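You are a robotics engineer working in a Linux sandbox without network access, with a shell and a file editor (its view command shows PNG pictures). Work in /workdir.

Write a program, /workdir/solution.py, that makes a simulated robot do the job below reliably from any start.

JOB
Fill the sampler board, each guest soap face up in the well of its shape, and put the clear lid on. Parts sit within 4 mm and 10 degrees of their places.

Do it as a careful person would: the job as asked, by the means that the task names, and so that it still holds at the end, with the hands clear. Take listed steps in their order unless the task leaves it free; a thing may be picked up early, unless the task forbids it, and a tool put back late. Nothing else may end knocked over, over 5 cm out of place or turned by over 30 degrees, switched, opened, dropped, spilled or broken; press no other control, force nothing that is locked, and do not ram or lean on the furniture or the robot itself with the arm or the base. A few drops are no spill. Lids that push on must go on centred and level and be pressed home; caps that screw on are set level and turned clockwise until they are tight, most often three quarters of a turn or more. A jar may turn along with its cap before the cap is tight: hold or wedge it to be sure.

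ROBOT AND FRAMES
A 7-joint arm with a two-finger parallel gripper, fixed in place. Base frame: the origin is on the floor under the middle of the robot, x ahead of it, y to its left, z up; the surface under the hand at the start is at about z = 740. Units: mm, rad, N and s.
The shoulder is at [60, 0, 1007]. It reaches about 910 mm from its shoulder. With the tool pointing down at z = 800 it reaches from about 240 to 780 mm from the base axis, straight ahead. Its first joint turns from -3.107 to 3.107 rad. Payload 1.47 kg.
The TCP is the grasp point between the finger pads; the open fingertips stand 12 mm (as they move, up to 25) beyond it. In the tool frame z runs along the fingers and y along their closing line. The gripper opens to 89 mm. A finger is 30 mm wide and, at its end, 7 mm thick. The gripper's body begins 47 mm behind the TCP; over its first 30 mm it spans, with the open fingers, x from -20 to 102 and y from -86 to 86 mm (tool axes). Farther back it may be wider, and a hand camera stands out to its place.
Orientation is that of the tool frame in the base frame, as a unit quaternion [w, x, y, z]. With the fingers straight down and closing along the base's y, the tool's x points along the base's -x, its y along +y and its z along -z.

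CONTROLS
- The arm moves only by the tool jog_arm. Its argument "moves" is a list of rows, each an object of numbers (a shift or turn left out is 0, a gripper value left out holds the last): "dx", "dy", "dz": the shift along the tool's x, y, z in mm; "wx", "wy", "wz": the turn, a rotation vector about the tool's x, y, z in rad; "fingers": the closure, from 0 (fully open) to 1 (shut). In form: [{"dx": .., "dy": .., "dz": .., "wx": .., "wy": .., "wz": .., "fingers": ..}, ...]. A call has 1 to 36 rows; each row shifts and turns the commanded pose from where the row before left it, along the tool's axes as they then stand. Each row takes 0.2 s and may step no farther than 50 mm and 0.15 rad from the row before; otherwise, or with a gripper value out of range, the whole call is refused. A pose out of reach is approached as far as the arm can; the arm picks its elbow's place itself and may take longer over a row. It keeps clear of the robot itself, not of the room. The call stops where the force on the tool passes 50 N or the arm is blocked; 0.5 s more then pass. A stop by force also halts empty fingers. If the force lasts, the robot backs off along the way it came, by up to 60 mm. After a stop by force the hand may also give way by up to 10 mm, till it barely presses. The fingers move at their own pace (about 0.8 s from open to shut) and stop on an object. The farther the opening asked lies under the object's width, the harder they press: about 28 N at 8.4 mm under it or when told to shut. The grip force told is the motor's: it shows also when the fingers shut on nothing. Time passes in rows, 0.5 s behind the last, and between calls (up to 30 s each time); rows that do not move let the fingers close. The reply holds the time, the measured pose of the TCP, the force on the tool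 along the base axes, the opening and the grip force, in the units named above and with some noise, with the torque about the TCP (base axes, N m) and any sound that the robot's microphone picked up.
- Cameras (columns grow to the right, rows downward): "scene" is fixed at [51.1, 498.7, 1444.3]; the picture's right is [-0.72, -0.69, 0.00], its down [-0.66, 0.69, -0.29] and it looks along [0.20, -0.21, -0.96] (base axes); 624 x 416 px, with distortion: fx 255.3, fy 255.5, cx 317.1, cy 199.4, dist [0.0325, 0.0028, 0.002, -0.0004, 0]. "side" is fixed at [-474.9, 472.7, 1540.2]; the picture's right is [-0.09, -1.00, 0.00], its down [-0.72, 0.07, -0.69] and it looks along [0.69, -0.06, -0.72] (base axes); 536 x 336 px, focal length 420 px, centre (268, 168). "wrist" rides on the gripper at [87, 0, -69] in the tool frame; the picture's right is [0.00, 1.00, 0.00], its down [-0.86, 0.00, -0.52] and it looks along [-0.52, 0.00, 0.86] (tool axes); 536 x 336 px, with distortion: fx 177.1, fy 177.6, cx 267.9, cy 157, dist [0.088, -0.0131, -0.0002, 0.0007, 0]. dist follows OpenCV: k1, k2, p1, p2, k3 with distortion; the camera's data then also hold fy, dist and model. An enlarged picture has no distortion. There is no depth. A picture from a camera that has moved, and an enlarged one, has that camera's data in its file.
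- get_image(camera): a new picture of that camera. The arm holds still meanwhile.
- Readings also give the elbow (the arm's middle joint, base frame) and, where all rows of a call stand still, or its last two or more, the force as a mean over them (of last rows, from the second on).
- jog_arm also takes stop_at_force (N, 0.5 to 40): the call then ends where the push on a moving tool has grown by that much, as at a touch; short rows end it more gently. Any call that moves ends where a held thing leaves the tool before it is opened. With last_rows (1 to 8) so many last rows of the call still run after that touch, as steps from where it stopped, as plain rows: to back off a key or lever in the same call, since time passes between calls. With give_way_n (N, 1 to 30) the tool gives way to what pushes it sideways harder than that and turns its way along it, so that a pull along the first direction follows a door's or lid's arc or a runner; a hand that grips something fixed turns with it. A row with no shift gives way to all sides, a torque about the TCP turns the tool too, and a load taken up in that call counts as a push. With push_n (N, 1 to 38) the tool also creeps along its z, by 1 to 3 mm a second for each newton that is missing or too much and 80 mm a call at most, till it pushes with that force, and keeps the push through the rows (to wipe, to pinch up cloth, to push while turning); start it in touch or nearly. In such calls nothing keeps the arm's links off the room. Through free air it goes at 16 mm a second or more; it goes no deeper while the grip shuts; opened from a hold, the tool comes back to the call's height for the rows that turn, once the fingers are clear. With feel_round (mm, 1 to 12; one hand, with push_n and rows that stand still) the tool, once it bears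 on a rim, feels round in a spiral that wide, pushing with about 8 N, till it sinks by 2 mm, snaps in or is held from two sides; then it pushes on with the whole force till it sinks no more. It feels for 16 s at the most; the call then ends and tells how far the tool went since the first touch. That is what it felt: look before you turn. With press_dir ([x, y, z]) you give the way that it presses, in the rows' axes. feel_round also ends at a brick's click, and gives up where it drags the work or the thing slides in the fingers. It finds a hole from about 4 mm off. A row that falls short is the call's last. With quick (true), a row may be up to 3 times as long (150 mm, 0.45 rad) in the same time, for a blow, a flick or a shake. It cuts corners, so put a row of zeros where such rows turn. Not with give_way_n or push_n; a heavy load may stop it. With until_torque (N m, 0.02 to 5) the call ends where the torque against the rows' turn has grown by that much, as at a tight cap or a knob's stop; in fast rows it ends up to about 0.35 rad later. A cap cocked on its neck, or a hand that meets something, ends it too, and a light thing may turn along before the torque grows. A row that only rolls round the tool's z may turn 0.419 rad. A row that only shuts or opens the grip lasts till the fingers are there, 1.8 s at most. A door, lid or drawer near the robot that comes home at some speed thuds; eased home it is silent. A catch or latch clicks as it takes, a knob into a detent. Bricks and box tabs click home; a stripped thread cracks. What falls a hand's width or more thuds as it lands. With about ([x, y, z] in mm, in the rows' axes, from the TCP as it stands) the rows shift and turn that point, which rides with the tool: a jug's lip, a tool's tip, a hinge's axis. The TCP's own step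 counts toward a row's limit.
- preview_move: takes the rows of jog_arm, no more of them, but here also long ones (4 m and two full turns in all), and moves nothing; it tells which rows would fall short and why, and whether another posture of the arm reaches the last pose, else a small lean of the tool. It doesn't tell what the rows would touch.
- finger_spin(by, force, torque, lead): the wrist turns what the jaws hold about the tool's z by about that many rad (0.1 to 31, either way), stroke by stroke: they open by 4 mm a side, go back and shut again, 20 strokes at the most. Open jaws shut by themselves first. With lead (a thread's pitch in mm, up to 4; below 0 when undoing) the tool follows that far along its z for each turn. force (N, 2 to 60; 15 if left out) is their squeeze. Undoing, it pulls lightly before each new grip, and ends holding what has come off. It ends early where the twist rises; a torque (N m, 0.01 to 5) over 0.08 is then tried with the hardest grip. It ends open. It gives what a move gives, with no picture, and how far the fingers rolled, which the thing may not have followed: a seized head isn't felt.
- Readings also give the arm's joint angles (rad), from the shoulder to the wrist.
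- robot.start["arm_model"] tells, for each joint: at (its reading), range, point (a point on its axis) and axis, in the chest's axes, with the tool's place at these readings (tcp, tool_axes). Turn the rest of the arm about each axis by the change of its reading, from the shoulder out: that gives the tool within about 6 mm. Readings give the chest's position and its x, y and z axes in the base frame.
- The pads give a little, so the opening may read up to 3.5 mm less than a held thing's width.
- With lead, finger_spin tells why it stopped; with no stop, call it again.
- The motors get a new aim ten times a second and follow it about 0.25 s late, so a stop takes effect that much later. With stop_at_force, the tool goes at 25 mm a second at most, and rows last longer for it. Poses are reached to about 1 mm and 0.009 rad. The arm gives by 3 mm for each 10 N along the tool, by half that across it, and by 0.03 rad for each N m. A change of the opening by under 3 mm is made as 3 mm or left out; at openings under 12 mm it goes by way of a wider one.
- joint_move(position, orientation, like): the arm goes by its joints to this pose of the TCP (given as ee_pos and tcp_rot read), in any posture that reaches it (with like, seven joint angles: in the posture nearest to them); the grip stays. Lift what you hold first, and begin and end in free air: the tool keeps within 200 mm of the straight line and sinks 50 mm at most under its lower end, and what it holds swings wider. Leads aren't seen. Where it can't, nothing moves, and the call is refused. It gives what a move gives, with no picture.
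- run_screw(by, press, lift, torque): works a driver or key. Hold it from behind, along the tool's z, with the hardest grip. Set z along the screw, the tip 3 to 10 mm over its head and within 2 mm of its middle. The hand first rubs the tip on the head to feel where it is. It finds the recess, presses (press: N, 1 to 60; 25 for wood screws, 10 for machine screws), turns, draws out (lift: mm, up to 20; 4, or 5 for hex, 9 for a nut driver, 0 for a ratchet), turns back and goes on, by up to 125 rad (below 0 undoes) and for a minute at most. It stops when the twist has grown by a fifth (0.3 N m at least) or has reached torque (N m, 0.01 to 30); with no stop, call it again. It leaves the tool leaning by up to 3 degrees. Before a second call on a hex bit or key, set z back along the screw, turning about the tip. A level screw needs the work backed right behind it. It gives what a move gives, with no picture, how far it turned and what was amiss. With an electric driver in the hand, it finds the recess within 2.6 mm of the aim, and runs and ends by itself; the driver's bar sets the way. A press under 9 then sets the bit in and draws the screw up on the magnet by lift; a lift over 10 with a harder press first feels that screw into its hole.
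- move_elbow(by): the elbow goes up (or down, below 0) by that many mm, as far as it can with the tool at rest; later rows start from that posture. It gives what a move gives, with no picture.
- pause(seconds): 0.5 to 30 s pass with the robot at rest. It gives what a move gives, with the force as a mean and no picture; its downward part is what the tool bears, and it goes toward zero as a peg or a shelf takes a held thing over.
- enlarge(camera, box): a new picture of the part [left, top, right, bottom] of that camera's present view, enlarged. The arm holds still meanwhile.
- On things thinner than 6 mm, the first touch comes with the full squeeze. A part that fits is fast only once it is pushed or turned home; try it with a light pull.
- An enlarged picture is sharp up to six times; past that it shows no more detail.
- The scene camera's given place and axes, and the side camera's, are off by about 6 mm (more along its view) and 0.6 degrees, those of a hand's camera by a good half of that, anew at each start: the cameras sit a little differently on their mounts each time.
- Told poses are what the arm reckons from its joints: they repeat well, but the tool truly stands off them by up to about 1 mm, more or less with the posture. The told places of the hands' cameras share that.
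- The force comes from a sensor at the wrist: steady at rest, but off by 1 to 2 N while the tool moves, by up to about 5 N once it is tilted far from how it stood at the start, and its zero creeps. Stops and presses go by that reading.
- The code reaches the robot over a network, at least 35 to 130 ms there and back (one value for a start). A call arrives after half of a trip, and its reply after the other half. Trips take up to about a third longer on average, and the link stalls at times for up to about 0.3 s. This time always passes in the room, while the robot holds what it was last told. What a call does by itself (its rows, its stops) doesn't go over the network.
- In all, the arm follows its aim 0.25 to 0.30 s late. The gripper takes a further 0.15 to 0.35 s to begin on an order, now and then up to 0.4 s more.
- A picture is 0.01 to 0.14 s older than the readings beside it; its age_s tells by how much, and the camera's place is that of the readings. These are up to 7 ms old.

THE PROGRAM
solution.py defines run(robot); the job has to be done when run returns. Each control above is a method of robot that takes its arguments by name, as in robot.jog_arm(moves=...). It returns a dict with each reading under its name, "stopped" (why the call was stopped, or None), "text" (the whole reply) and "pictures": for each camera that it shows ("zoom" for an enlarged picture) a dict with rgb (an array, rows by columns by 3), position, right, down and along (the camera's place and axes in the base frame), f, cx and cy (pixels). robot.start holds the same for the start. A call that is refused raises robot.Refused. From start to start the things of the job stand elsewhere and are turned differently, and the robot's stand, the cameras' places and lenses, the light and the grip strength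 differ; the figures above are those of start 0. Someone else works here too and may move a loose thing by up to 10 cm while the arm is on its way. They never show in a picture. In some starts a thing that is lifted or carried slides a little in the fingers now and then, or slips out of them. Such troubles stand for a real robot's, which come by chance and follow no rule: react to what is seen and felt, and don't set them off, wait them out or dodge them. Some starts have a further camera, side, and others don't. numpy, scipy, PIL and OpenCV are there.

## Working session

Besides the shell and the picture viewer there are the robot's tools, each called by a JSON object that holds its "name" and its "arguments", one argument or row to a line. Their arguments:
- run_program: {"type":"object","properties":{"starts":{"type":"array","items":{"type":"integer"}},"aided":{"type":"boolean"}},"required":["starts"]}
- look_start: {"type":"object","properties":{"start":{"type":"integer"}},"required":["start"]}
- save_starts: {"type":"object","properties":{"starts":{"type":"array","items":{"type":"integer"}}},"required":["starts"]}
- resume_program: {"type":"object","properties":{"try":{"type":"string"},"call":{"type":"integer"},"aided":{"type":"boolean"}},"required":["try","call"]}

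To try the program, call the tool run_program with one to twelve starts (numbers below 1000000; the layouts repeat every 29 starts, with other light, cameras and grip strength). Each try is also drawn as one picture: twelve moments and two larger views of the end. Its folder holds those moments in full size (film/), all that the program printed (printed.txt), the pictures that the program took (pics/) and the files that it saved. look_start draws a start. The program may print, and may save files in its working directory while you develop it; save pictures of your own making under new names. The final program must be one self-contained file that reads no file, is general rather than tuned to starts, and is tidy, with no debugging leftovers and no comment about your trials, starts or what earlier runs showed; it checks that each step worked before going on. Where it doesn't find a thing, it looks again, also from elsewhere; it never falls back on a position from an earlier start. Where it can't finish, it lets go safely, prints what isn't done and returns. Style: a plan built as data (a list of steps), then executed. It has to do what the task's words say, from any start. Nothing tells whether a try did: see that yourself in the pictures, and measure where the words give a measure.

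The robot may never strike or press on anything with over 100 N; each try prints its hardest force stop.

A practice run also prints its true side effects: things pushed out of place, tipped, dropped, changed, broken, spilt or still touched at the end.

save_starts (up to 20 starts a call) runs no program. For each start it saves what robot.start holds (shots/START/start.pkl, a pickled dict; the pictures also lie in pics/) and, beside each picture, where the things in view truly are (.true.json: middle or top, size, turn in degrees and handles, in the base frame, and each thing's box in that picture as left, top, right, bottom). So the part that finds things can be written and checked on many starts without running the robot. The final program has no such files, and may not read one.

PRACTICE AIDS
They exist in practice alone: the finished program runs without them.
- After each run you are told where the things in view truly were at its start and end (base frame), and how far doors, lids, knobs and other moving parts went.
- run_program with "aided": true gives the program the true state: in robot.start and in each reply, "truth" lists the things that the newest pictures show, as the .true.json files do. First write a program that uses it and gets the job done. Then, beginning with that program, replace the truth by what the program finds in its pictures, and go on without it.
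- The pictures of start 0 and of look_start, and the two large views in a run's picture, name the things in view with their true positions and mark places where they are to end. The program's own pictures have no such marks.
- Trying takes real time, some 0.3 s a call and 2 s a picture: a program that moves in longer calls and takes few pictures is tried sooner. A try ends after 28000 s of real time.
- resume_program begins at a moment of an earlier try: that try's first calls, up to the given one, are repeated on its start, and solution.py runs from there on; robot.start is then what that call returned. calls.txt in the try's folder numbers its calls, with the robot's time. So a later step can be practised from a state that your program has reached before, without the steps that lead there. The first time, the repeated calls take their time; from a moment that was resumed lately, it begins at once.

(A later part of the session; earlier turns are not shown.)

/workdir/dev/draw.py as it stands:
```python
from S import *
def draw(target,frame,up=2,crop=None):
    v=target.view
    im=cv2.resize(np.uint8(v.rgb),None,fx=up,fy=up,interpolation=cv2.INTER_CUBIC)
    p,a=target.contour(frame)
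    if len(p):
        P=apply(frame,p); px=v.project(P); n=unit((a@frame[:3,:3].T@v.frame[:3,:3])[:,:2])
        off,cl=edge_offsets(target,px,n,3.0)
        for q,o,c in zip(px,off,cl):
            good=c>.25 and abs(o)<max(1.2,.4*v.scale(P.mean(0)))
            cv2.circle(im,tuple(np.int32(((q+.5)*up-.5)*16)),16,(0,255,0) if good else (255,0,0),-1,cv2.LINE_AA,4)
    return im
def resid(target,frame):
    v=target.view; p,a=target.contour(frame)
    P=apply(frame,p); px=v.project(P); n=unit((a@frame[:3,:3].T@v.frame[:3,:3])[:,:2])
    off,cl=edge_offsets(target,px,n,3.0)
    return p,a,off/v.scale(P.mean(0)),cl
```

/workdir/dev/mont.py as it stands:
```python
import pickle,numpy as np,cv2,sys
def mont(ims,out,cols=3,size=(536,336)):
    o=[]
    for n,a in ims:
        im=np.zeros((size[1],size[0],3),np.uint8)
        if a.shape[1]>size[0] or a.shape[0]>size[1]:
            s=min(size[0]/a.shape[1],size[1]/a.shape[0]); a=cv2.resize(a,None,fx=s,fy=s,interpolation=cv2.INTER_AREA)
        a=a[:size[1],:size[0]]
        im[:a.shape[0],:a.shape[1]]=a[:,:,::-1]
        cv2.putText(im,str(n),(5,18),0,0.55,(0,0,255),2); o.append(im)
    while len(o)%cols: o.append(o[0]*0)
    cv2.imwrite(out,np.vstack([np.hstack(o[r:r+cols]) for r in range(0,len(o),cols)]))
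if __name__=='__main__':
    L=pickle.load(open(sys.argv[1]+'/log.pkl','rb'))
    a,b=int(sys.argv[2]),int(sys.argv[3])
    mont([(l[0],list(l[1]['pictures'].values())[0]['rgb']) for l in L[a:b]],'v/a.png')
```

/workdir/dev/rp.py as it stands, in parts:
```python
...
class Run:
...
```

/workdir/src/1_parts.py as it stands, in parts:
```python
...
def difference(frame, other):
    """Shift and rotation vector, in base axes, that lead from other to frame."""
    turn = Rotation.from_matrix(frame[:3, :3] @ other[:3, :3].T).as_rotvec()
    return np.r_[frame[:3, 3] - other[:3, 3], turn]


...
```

View /workdir/v/a.png

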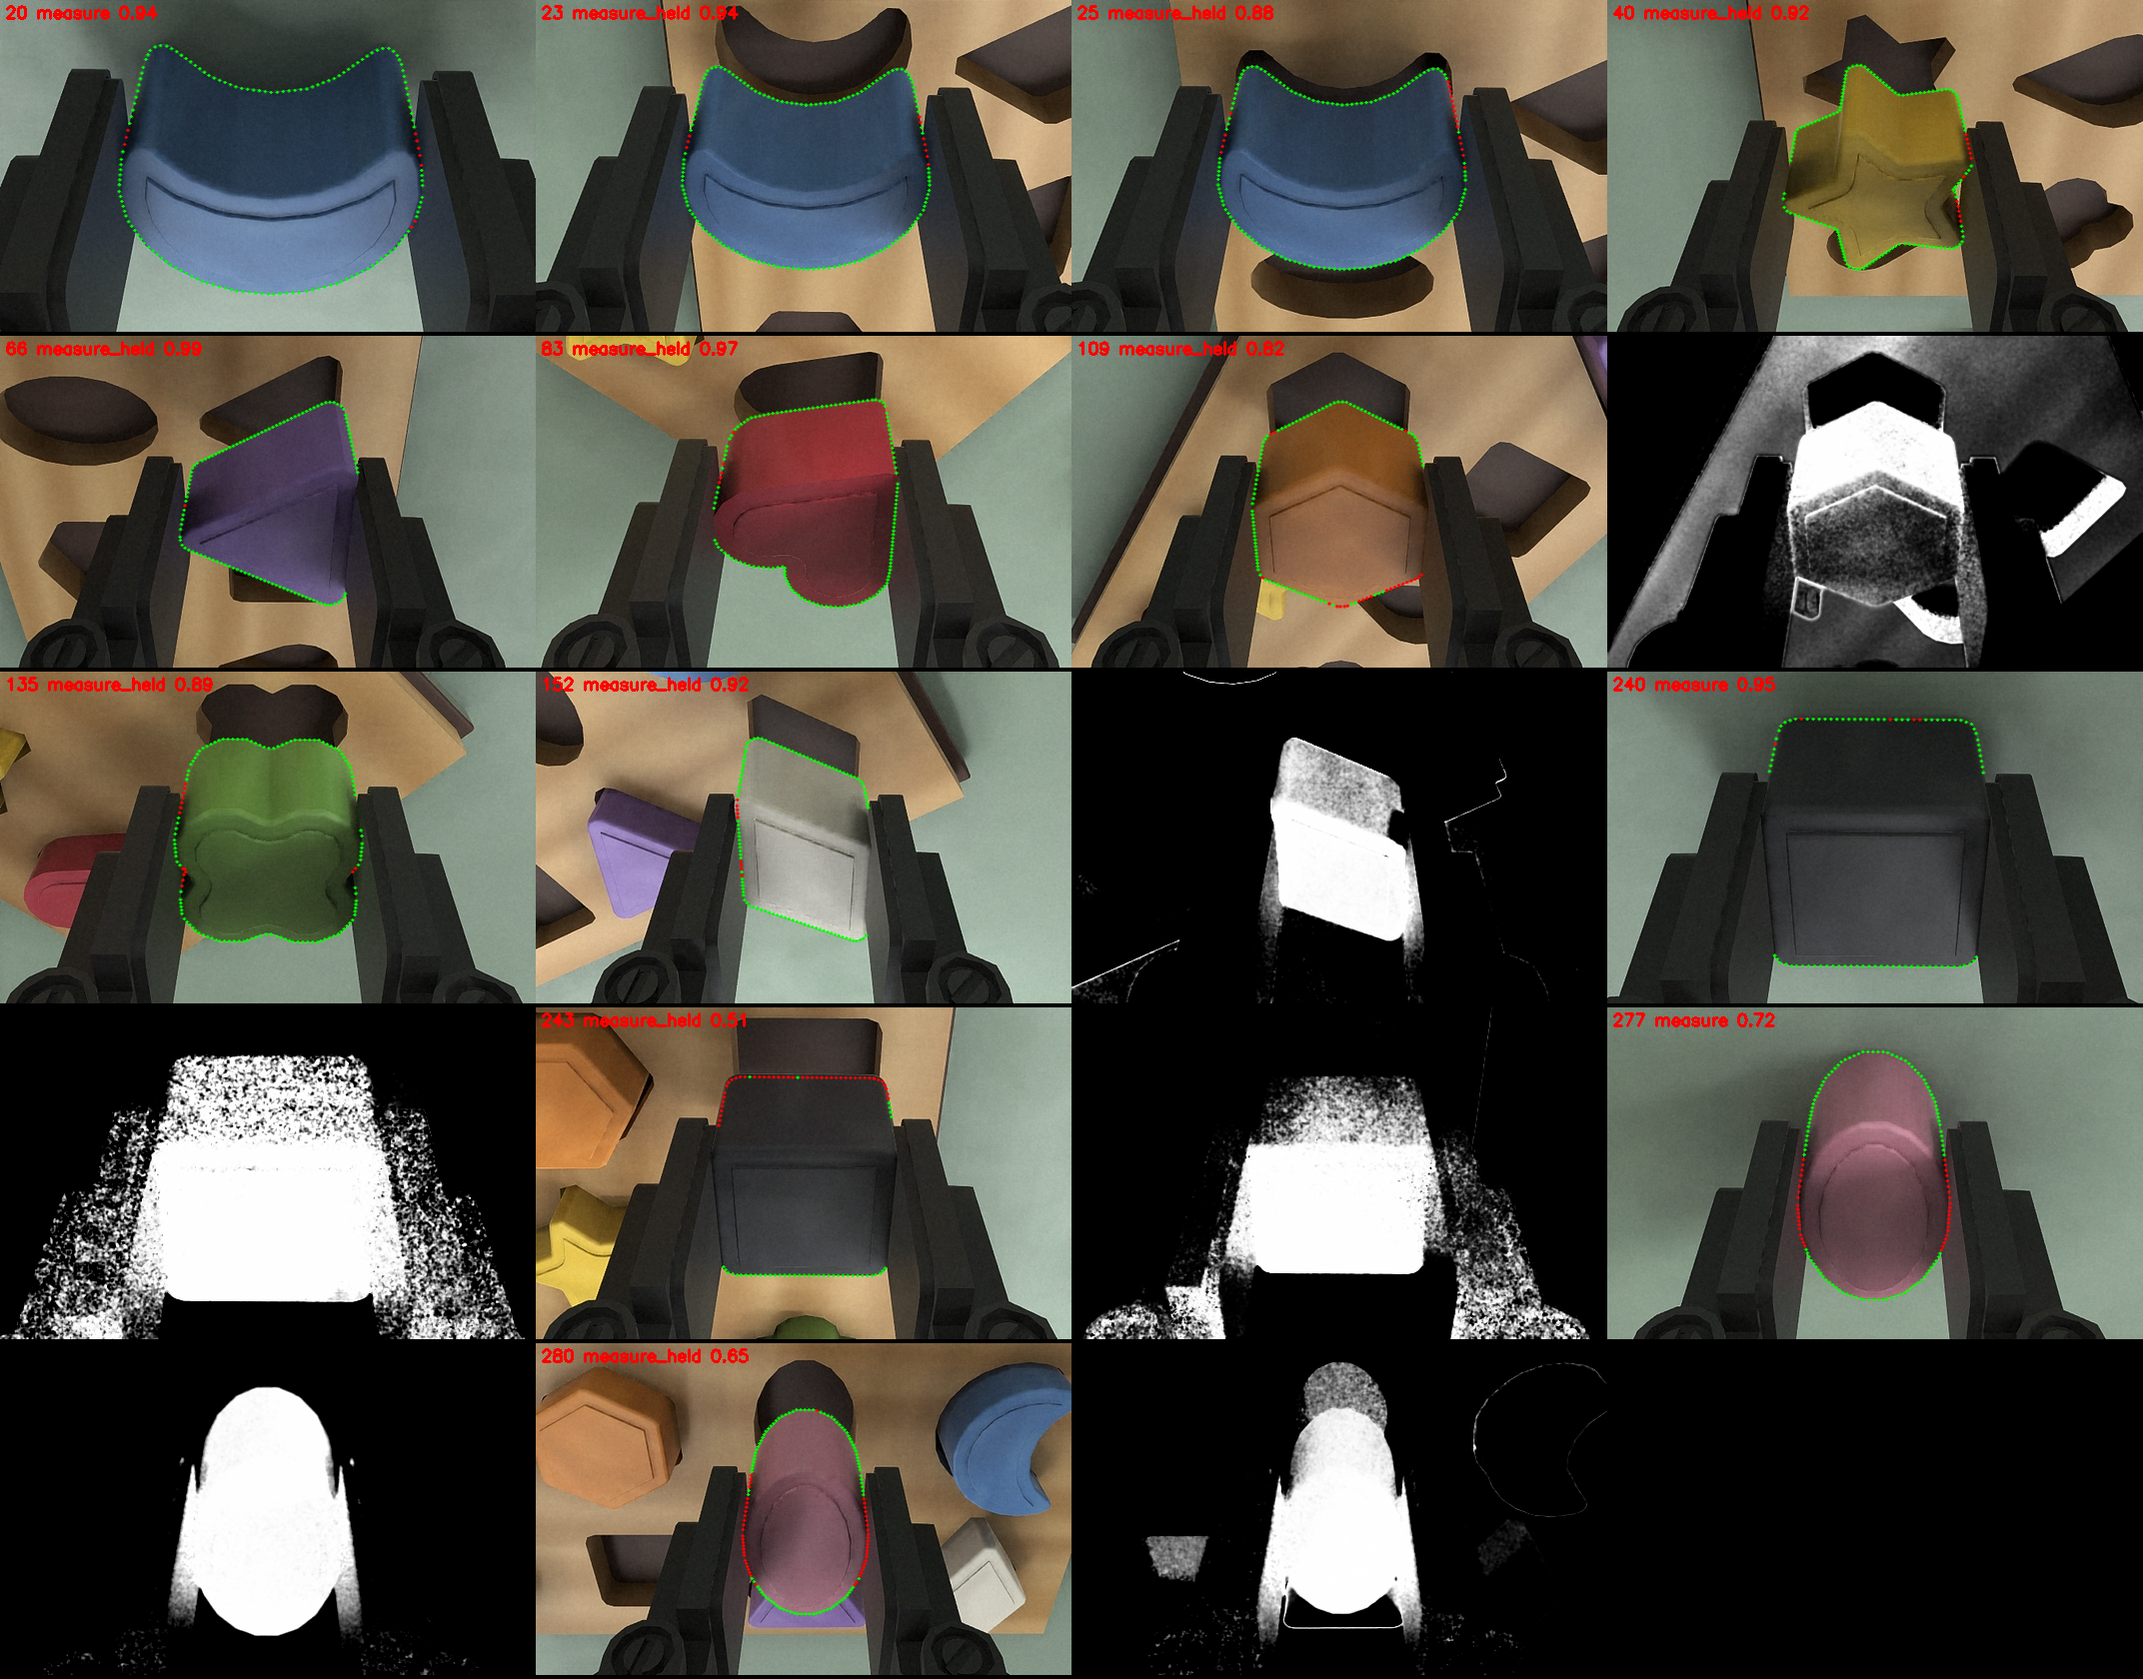

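```bash
cd /workdir/dev && python3 - <<'E'
from rp import *
R=Run(8)
rows=[]
for i,e in enumerate(R.L):
    if e[0]=='view' and e[1]=='wrist' and e[2]['id']>0:
        d=e[2]; rows.append((R.call[i],*(difference(d['vtool'],d['aim'])*[1,1,1,1e3,1e3,1e3]),*(difference(d['tool'],d['vtool'])*[1,1,1,1e3,1e3,1e3])))
rows=np.array(rows); np.set_printoptions(precision=2); print(rows[4:60]); print(rows[:,1:].std(0))
print([(R.call[i],e[0],e[1].get('camera')) for i,e in enumerate(R.L) if 166<R.call[i]<238 and e[0] in('get_image','enlarge')])
E
python3 rp.py 8 168p 169p 171p 172p 225p 226p 228p 312 316 316:see_board 342 29 303
```

```text
[[ 10.     0.79   0.22   0.39  -1.72  -0.38  -1.43  -0.4   -0.13  -0.17  -0.8   -1.39   0.58]
 [ 12.     1.08   0.2    0.01   2.07  -4.23   3.18  -0.83  -0.52   0.26  -1.07   0.79  -0.33]
 [ 14.     0.87  -0.19  -0.09  -1.54  -0.29   1.97  -0.73  -0.22  -0.    -1.7    1.83   0.2 ]
 [ 15.     0.76  -0.08  -0.08  -1.43  -0.16   2.    -0.62  -0.33  -0.01  -1.8    1.7    0.17]
 [ 17.     0.26  -0.24   0.3   -1.74   4.65  -4.26  -0.52  -0.18   0.15   1.39  -1.06   0.75]
 [ 20.     0.7    0.15   0.42   1.99   2.48  -0.25  -0.6   -0.    -0.01  -1.06  -0.89   0.19]
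 [ 22.     0.54   0.5    0.35   2.13  -1.9   -0.11  -0.54  -0.25  -0.09   1.04   0.21   0.39]
 [ 23.     0.64   0.49   0.35   2.16  -1.9   -0.02  -0.65  -0.24  -0.09   1.02   0.21   0.29]
 [ 25.    -0.17   0.13   0.28   1.6   -2.76   1.18  -0.05  -0.23   0.01   1.37   0.26   0.39]
 [ 29.     1.13   0.18  -0.33   0.44  -1.57   0.03  -0.58  -0.02   0.15   0.23  -1.36   0.97]
 [ 31.    -0.01   0.94   0.01  -0.74  -1.27  -2.22  -0.27  -0.06  -0.1   -1.61  -1.43   0.43]
 [ 32.     0.18   0.92   0.    -0.84  -1.27  -2.01  -0.46  -0.04  -0.09  -1.51  -1.43   0.22]
 [ 34.    -0.09   0.64   0.63  -2.74  -0.28  -0.84  -0.39  -0.2   -0.03  -2.14  -1.24  -0.09]
 [ 37.     0.46   0.04   0.39  -0.99   3.08  -1.79  -0.33  -0.13  -0.06  -1.85   0.98  -1.97]
 [ 39.     0.47   0.24   0.57   0.9    2.57  -4.11  -0.44   0.16  -0.08  -0.27   0.48  -1.37]
 [ 40.     0.48   0.24   0.66   0.9    2.46  -4.11  -0.45   0.16  -0.17  -0.28   0.59  -1.37]
 [ 42.     0.58   0.66   0.37   0.19   2.91   1.64  -0.38  -0.25   0.    -0.39  -0.18   0.14]
 [ 44.     0.46   0.5    0.38   1.1   -0.51   0.37  -0.38  -0.25   0.    -0.39  -0.18   0.09]
 [ 46.     0.47   0.51   0.47   0.28  -0.57   0.65  -0.38  -0.25  -0.1   -0.39  -0.18   0.09]
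 [ 48.     0.51   0.54   0.42  -0.5   -0.63   1.12  -0.38  -0.25  -0.1   -0.39  -0.18   0.14]
 [ 50.     0.52   0.51   0.42   0.03  -0.75   0.88  -0.38  -0.25  -0.1   -0.39  -0.18   0.09]
 [ 55.     0.06   0.17  -0.07   0.88  -0.51  -0.36  -0.22  -0.01   0.17  -0.88   0.51   0.36]
 [ 57.     0.32  -0.29   0.25  -1.08  -2.77   2.51  -0.41   0.04   0.06  -1.03  -0.12  -0.48]
 [ 58.     0.3   -0.28   0.16  -1.13  -2.63   2.3   -0.38   0.03   0.15  -0.97  -0.26  -0.27]
 [ 60.     0.29   0.16  -0.02   2.53   0.85   2.21  -0.39   0.16   0.12   0.63   0.92  -0.15]
 [ 63.     0.13   0.35   0.44   2.74   1.39   1.98  -0.45  -0.15  -0.12   0.4    0.36  -0.19]
 [ 65.     0.3   -0.15  -0.29  -1.78  -2.92  -0.78  -0.47   0.     0.24  -1.     0.64   0.61]
 [ 66.     0.31  -0.15  -0.2   -1.77  -3.01  -0.78  -0.48   0.     0.14  -1.     0.73   0.61]
 [ 68.     0.01  -0.27   0.02   0.57  -1.48   0.4   -0.46  -0.15  -0.16  -1.14   0.94   0.69]
 [ 72.    -0.06  -0.32  -0.26   0.87  -1.21  -0.53  -0.18   0.08   0.06  -0.87   1.21   0.53]
 [ 74.     0.43   0.21   0.03  -1.35   0.88  -4.13  -0.42  -0.2    0.12  -0.71   0.06  -0.05]
 [ 75.     0.43   0.11   0.03  -1.35   0.88  -4.16  -0.41  -0.1    0.12  -0.71   0.06  -0.01]
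 [ 77.     0.44  -0.08  -0.19  -0.47  -1.92  -2.76  -0.17  -0.1    0.16  -0.88   1.28  -1.01]
 [ 80.     0.65   0.04   0.27  -0.51  -1.77  -0.75  -0.57  -0.02  -0.22  -0.97   1.53  -0.75]
 [ 82.     0.59   0.04  -0.46  -1.31  -0.4    3.46  -0.75   0.04  -0.12   0.8    0.01  -0.04]
 [ 83.     0.6    0.05  -0.46  -1.23  -0.5    3.45  -0.75   0.03  -0.12   0.73   0.12  -0.03]
 [ 85.     0.87   0.03  -0.46   0.16  -3.24   1.69  -0.46   0.11   0.05  -0.13  -0.1   -0.38]
 [ 87.     1.17   0.26  -0.35   1.11  -0.96   2.15  -0.51  -0.02   0.07  -1.58   0.5    1.47]
 [ 89.     0.93   0.24  -0.32  -1.41  -1.37   2.61  -0.41  -0.02   0.17  -1.62   0.54   1.51]
 [ 91.     1.04   0.22  -0.32  -2.35  -2.09   2.78  -0.51  -0.02   0.17  -1.62   0.54   1.51]
 [ 93.     0.99   0.31  -0.43   1.85   4.5   -3.88  -0.46  -0.2    0.18  -0.34  -0.39  -0.37]
 [ 98.     0.22   0.24   0.14   1.26  -0.69  -2.3   -0.3   -0.32  -0.1   -1.26   0.69   2.3 ]
 [100.     0.54   0.41  -0.03   3.44  -0.27   0.29  -0.71  -0.2    0.1    0.14   0.2    0.72]
 [101.     0.63   0.42  -0.02   3.51  -0.12   0.26  -0.8   -0.2    0.09   0.07   0.05   0.74]
 [103.     0.29   0.32  -0.32   2.36   0.04  -0.12  -0.4   -0.05  -0.04  -0.53   1.11  -0.85]
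 [106.     0.71   0.28   0.35   2.49  -0.32   0.36  -0.43  -0.26   0.08  -0.62   1.46  -0.87]
 [108.     0.24  -0.13   0.25  -1.73   0.35  -0.94  -0.15  -0.16  -0.16   1.2    0.16  -0.32]
 [109.     0.23  -0.13   0.35  -1.74   0.37  -0.98  -0.15  -0.16  -0.26   1.22   0.13  -0.28]
 [111.     0.58  -0.69   0.2   -0.84  -0.07  -3.79  -0.35   0.13  -0.29   0.59  -1.86   0.29]
 [113.     0.66  -0.34  -0.2    0.48  -3.41  -0.59  -0.45   0.01  -0.01  -0.28   0.69  -0.15]
 [115.     0.57  -0.42  -0.12   0.46  -3.03  -0.15  -0.44   0.01   0.08  -0.23   0.63  -0.1 ]
 [117.     0.52  -0.45  -0.09   0.92  -3.79   0.59  -0.44   0.01   0.08  -0.23   0.63  -0.1 ]
 [119.     0.54  -0.51  -0.19  -3.08   0.87  -1.23  -0.35   0.01   0.12   0.35  -1.38   0.02]
 [124.     0.15   0.14   0.4    0.28  -0.05   0.12  -0.47  -0.38  -0.09  -0.28   0.05  -0.12]
 [126.     0.09   0.17  -0.15  -0.51  -0.41   0.42  -0.6    0.21  -0.02  -0.98  -0.17  -1.19]
 [127.     0.1   -0.01  -0.08  -0.44  -0.7    0.19  -0.61   0.39  -0.09  -1.05   0.11  -0.96]]
[0.31 0.32 0.36 1.83 1.89 2.02 0.16 0.18 0.21 0.82 0.79 0.79]
[(168, 'get_image', 'wrist'), (169, 'enlarge', 'wrist'), (171, 'get_image', 'scene'), (172, 'get_image', 'wrist'), (173, 'get_image', 'side'), (175, 'get_image', 'wrist'), (176, 'enlarge', 'wrist'), (178, 'get_image', 'scene'), (179, 'get_image', 'wrist'), (180, 'get_image', 'side'), (182, 'get_image', 'wrist'), (183, 'enlarge', 'wrist'), (185, 'get_image', 'scene'), (186, 'get_image', 'wrist'), (187, 'get_image', 'side'), (189, 'get_image', 'wrist'), (190, 'enlarge', 'wrist'), (192, 'get_image', 'scene'), (193, 'get_image', 'wrist'), (194, 'get_image', 'side'), (196, 'get_image', 'wrist'), (197, 'enlarge', 'wrist'), (199, 'get_image', 'scene'), (200, 'get_image', 'wrist'), (201, 'get_image', 'side'),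 (203, 'get_image', 'wrist'), (204, 'enlarge', 'wrist'), (207, 'get_image', 'scene'), (208, 'get_image', 'wrist'), (209, 'get_image', 'side'), (211, 'get_image', 'wrist'), (212, 'enlarge', 'wrist'), (214, 'get_image', 'scene'), (215, 'get_image', 'wrist'), (216, 'get_image', 'side'), (218, 'get_image', 'wrist'), (219, 'enlarge', 'wrist'), (221, 'get_image', 'scene'), (222, 'get_image', 'wrist'), (223, 'get_image', 'side'), (225, 'get_image', 'wrist'), (226, 'enlarge', 'wrist'), (228, 'enlarge', 'wrist'), (231, 'get_image', 'wrist'), (232, 'enlarge', 'wrist'), (234, 'get_image', 'wrist'), (235, 'enlarge', 'wrist'), (237, 'enlarge', 'wrist')]
```

```bash
cd /workdir && sed -n 160,240p runs/008_start13/calls.txt | tr '\n' ';'
```

```text
160 207.3 s enlarge;161 208.6 s jog_arm;162 208.8 s enlarge;163 212.0 s jog_arm;164 213.9 s jog_arm;165 215.8 s jog_arm;166 215.9 s enlarge;167 219.0 s jog_arm;168 219.1 s get_image;169 219.4 s enlarge;170 222.4 s jog_arm;171 222.5 s get_image;172 222.6 s get_image;173 222.8 s get_image;174 225.3 s jog_arm;175 225.4 s get_image;176 225.6 s enlarge;177 228.2 s jog_arm;178 228.4 s get_image;179 228.5 s get_image;180 228.6 s get_image;181 231.5 s jog_arm;182 231.7 s get_image;183 231.9 s enlarge;184 234.8 s jog_arm;185 234.9 s get_image;186 235.0 s get_image;187 235.1 s get_image;188 238.3 s jog_arm;189 238.4 s get_image;190 238.6 s enlarge;191 242.5 s jog_arm;192 242.6 s get_image;193 242.7 s get_image;194 242.8 s get_image;195 247.0 s jog_arm;196 247.1 s get_image;197 247.4 s enlarge;198 252.2 s jog_arm;199 252.3 s get_image;200 252.4 s get_image;201 252.6 s get_image;202 257.5 s jog_arm;203 257.6 s get_image;204 257.9 s enlarge;205 259.1 s jog_arm;206 261.1 s jog_arm;207 261.2 s get_image;208 261.6 s get_image;209 261.7 s get_image;210 264.2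 s jog_arm;211 264.3 s get_image;212 264.6 s enlarge;213 267.2 s jog_arm;214 267.3 s get_image;215 267.4 s get_image;216 267.5 s get_image;217 270.4 s jog_arm;218 270.6 s get_image;219 270.8 s enlarge;220 273.6 s jog_arm;221 273.8 s get_image;222 274.0 s get_image;223 274.1 s get_image;224 277.2 s jog_arm;225 277.3 s get_image;226 277.6 s enlarge;227 279.8 s jog_arm;228 279.9 s enlarge;229 281.6 s jog_arm;230 283.1 s jog_arm;231 283.2 s get_image;232 283.4 s enlarge;233 284.9 s jog_arm;234 285.0 s get_image;235 285.3 s enlarge;236 287.1 s jog_arm;237 287.2 s enlarge;238 289.5 s jog_arm;239 291.6 s jog_arm;240 291.7 s enlarge;
```

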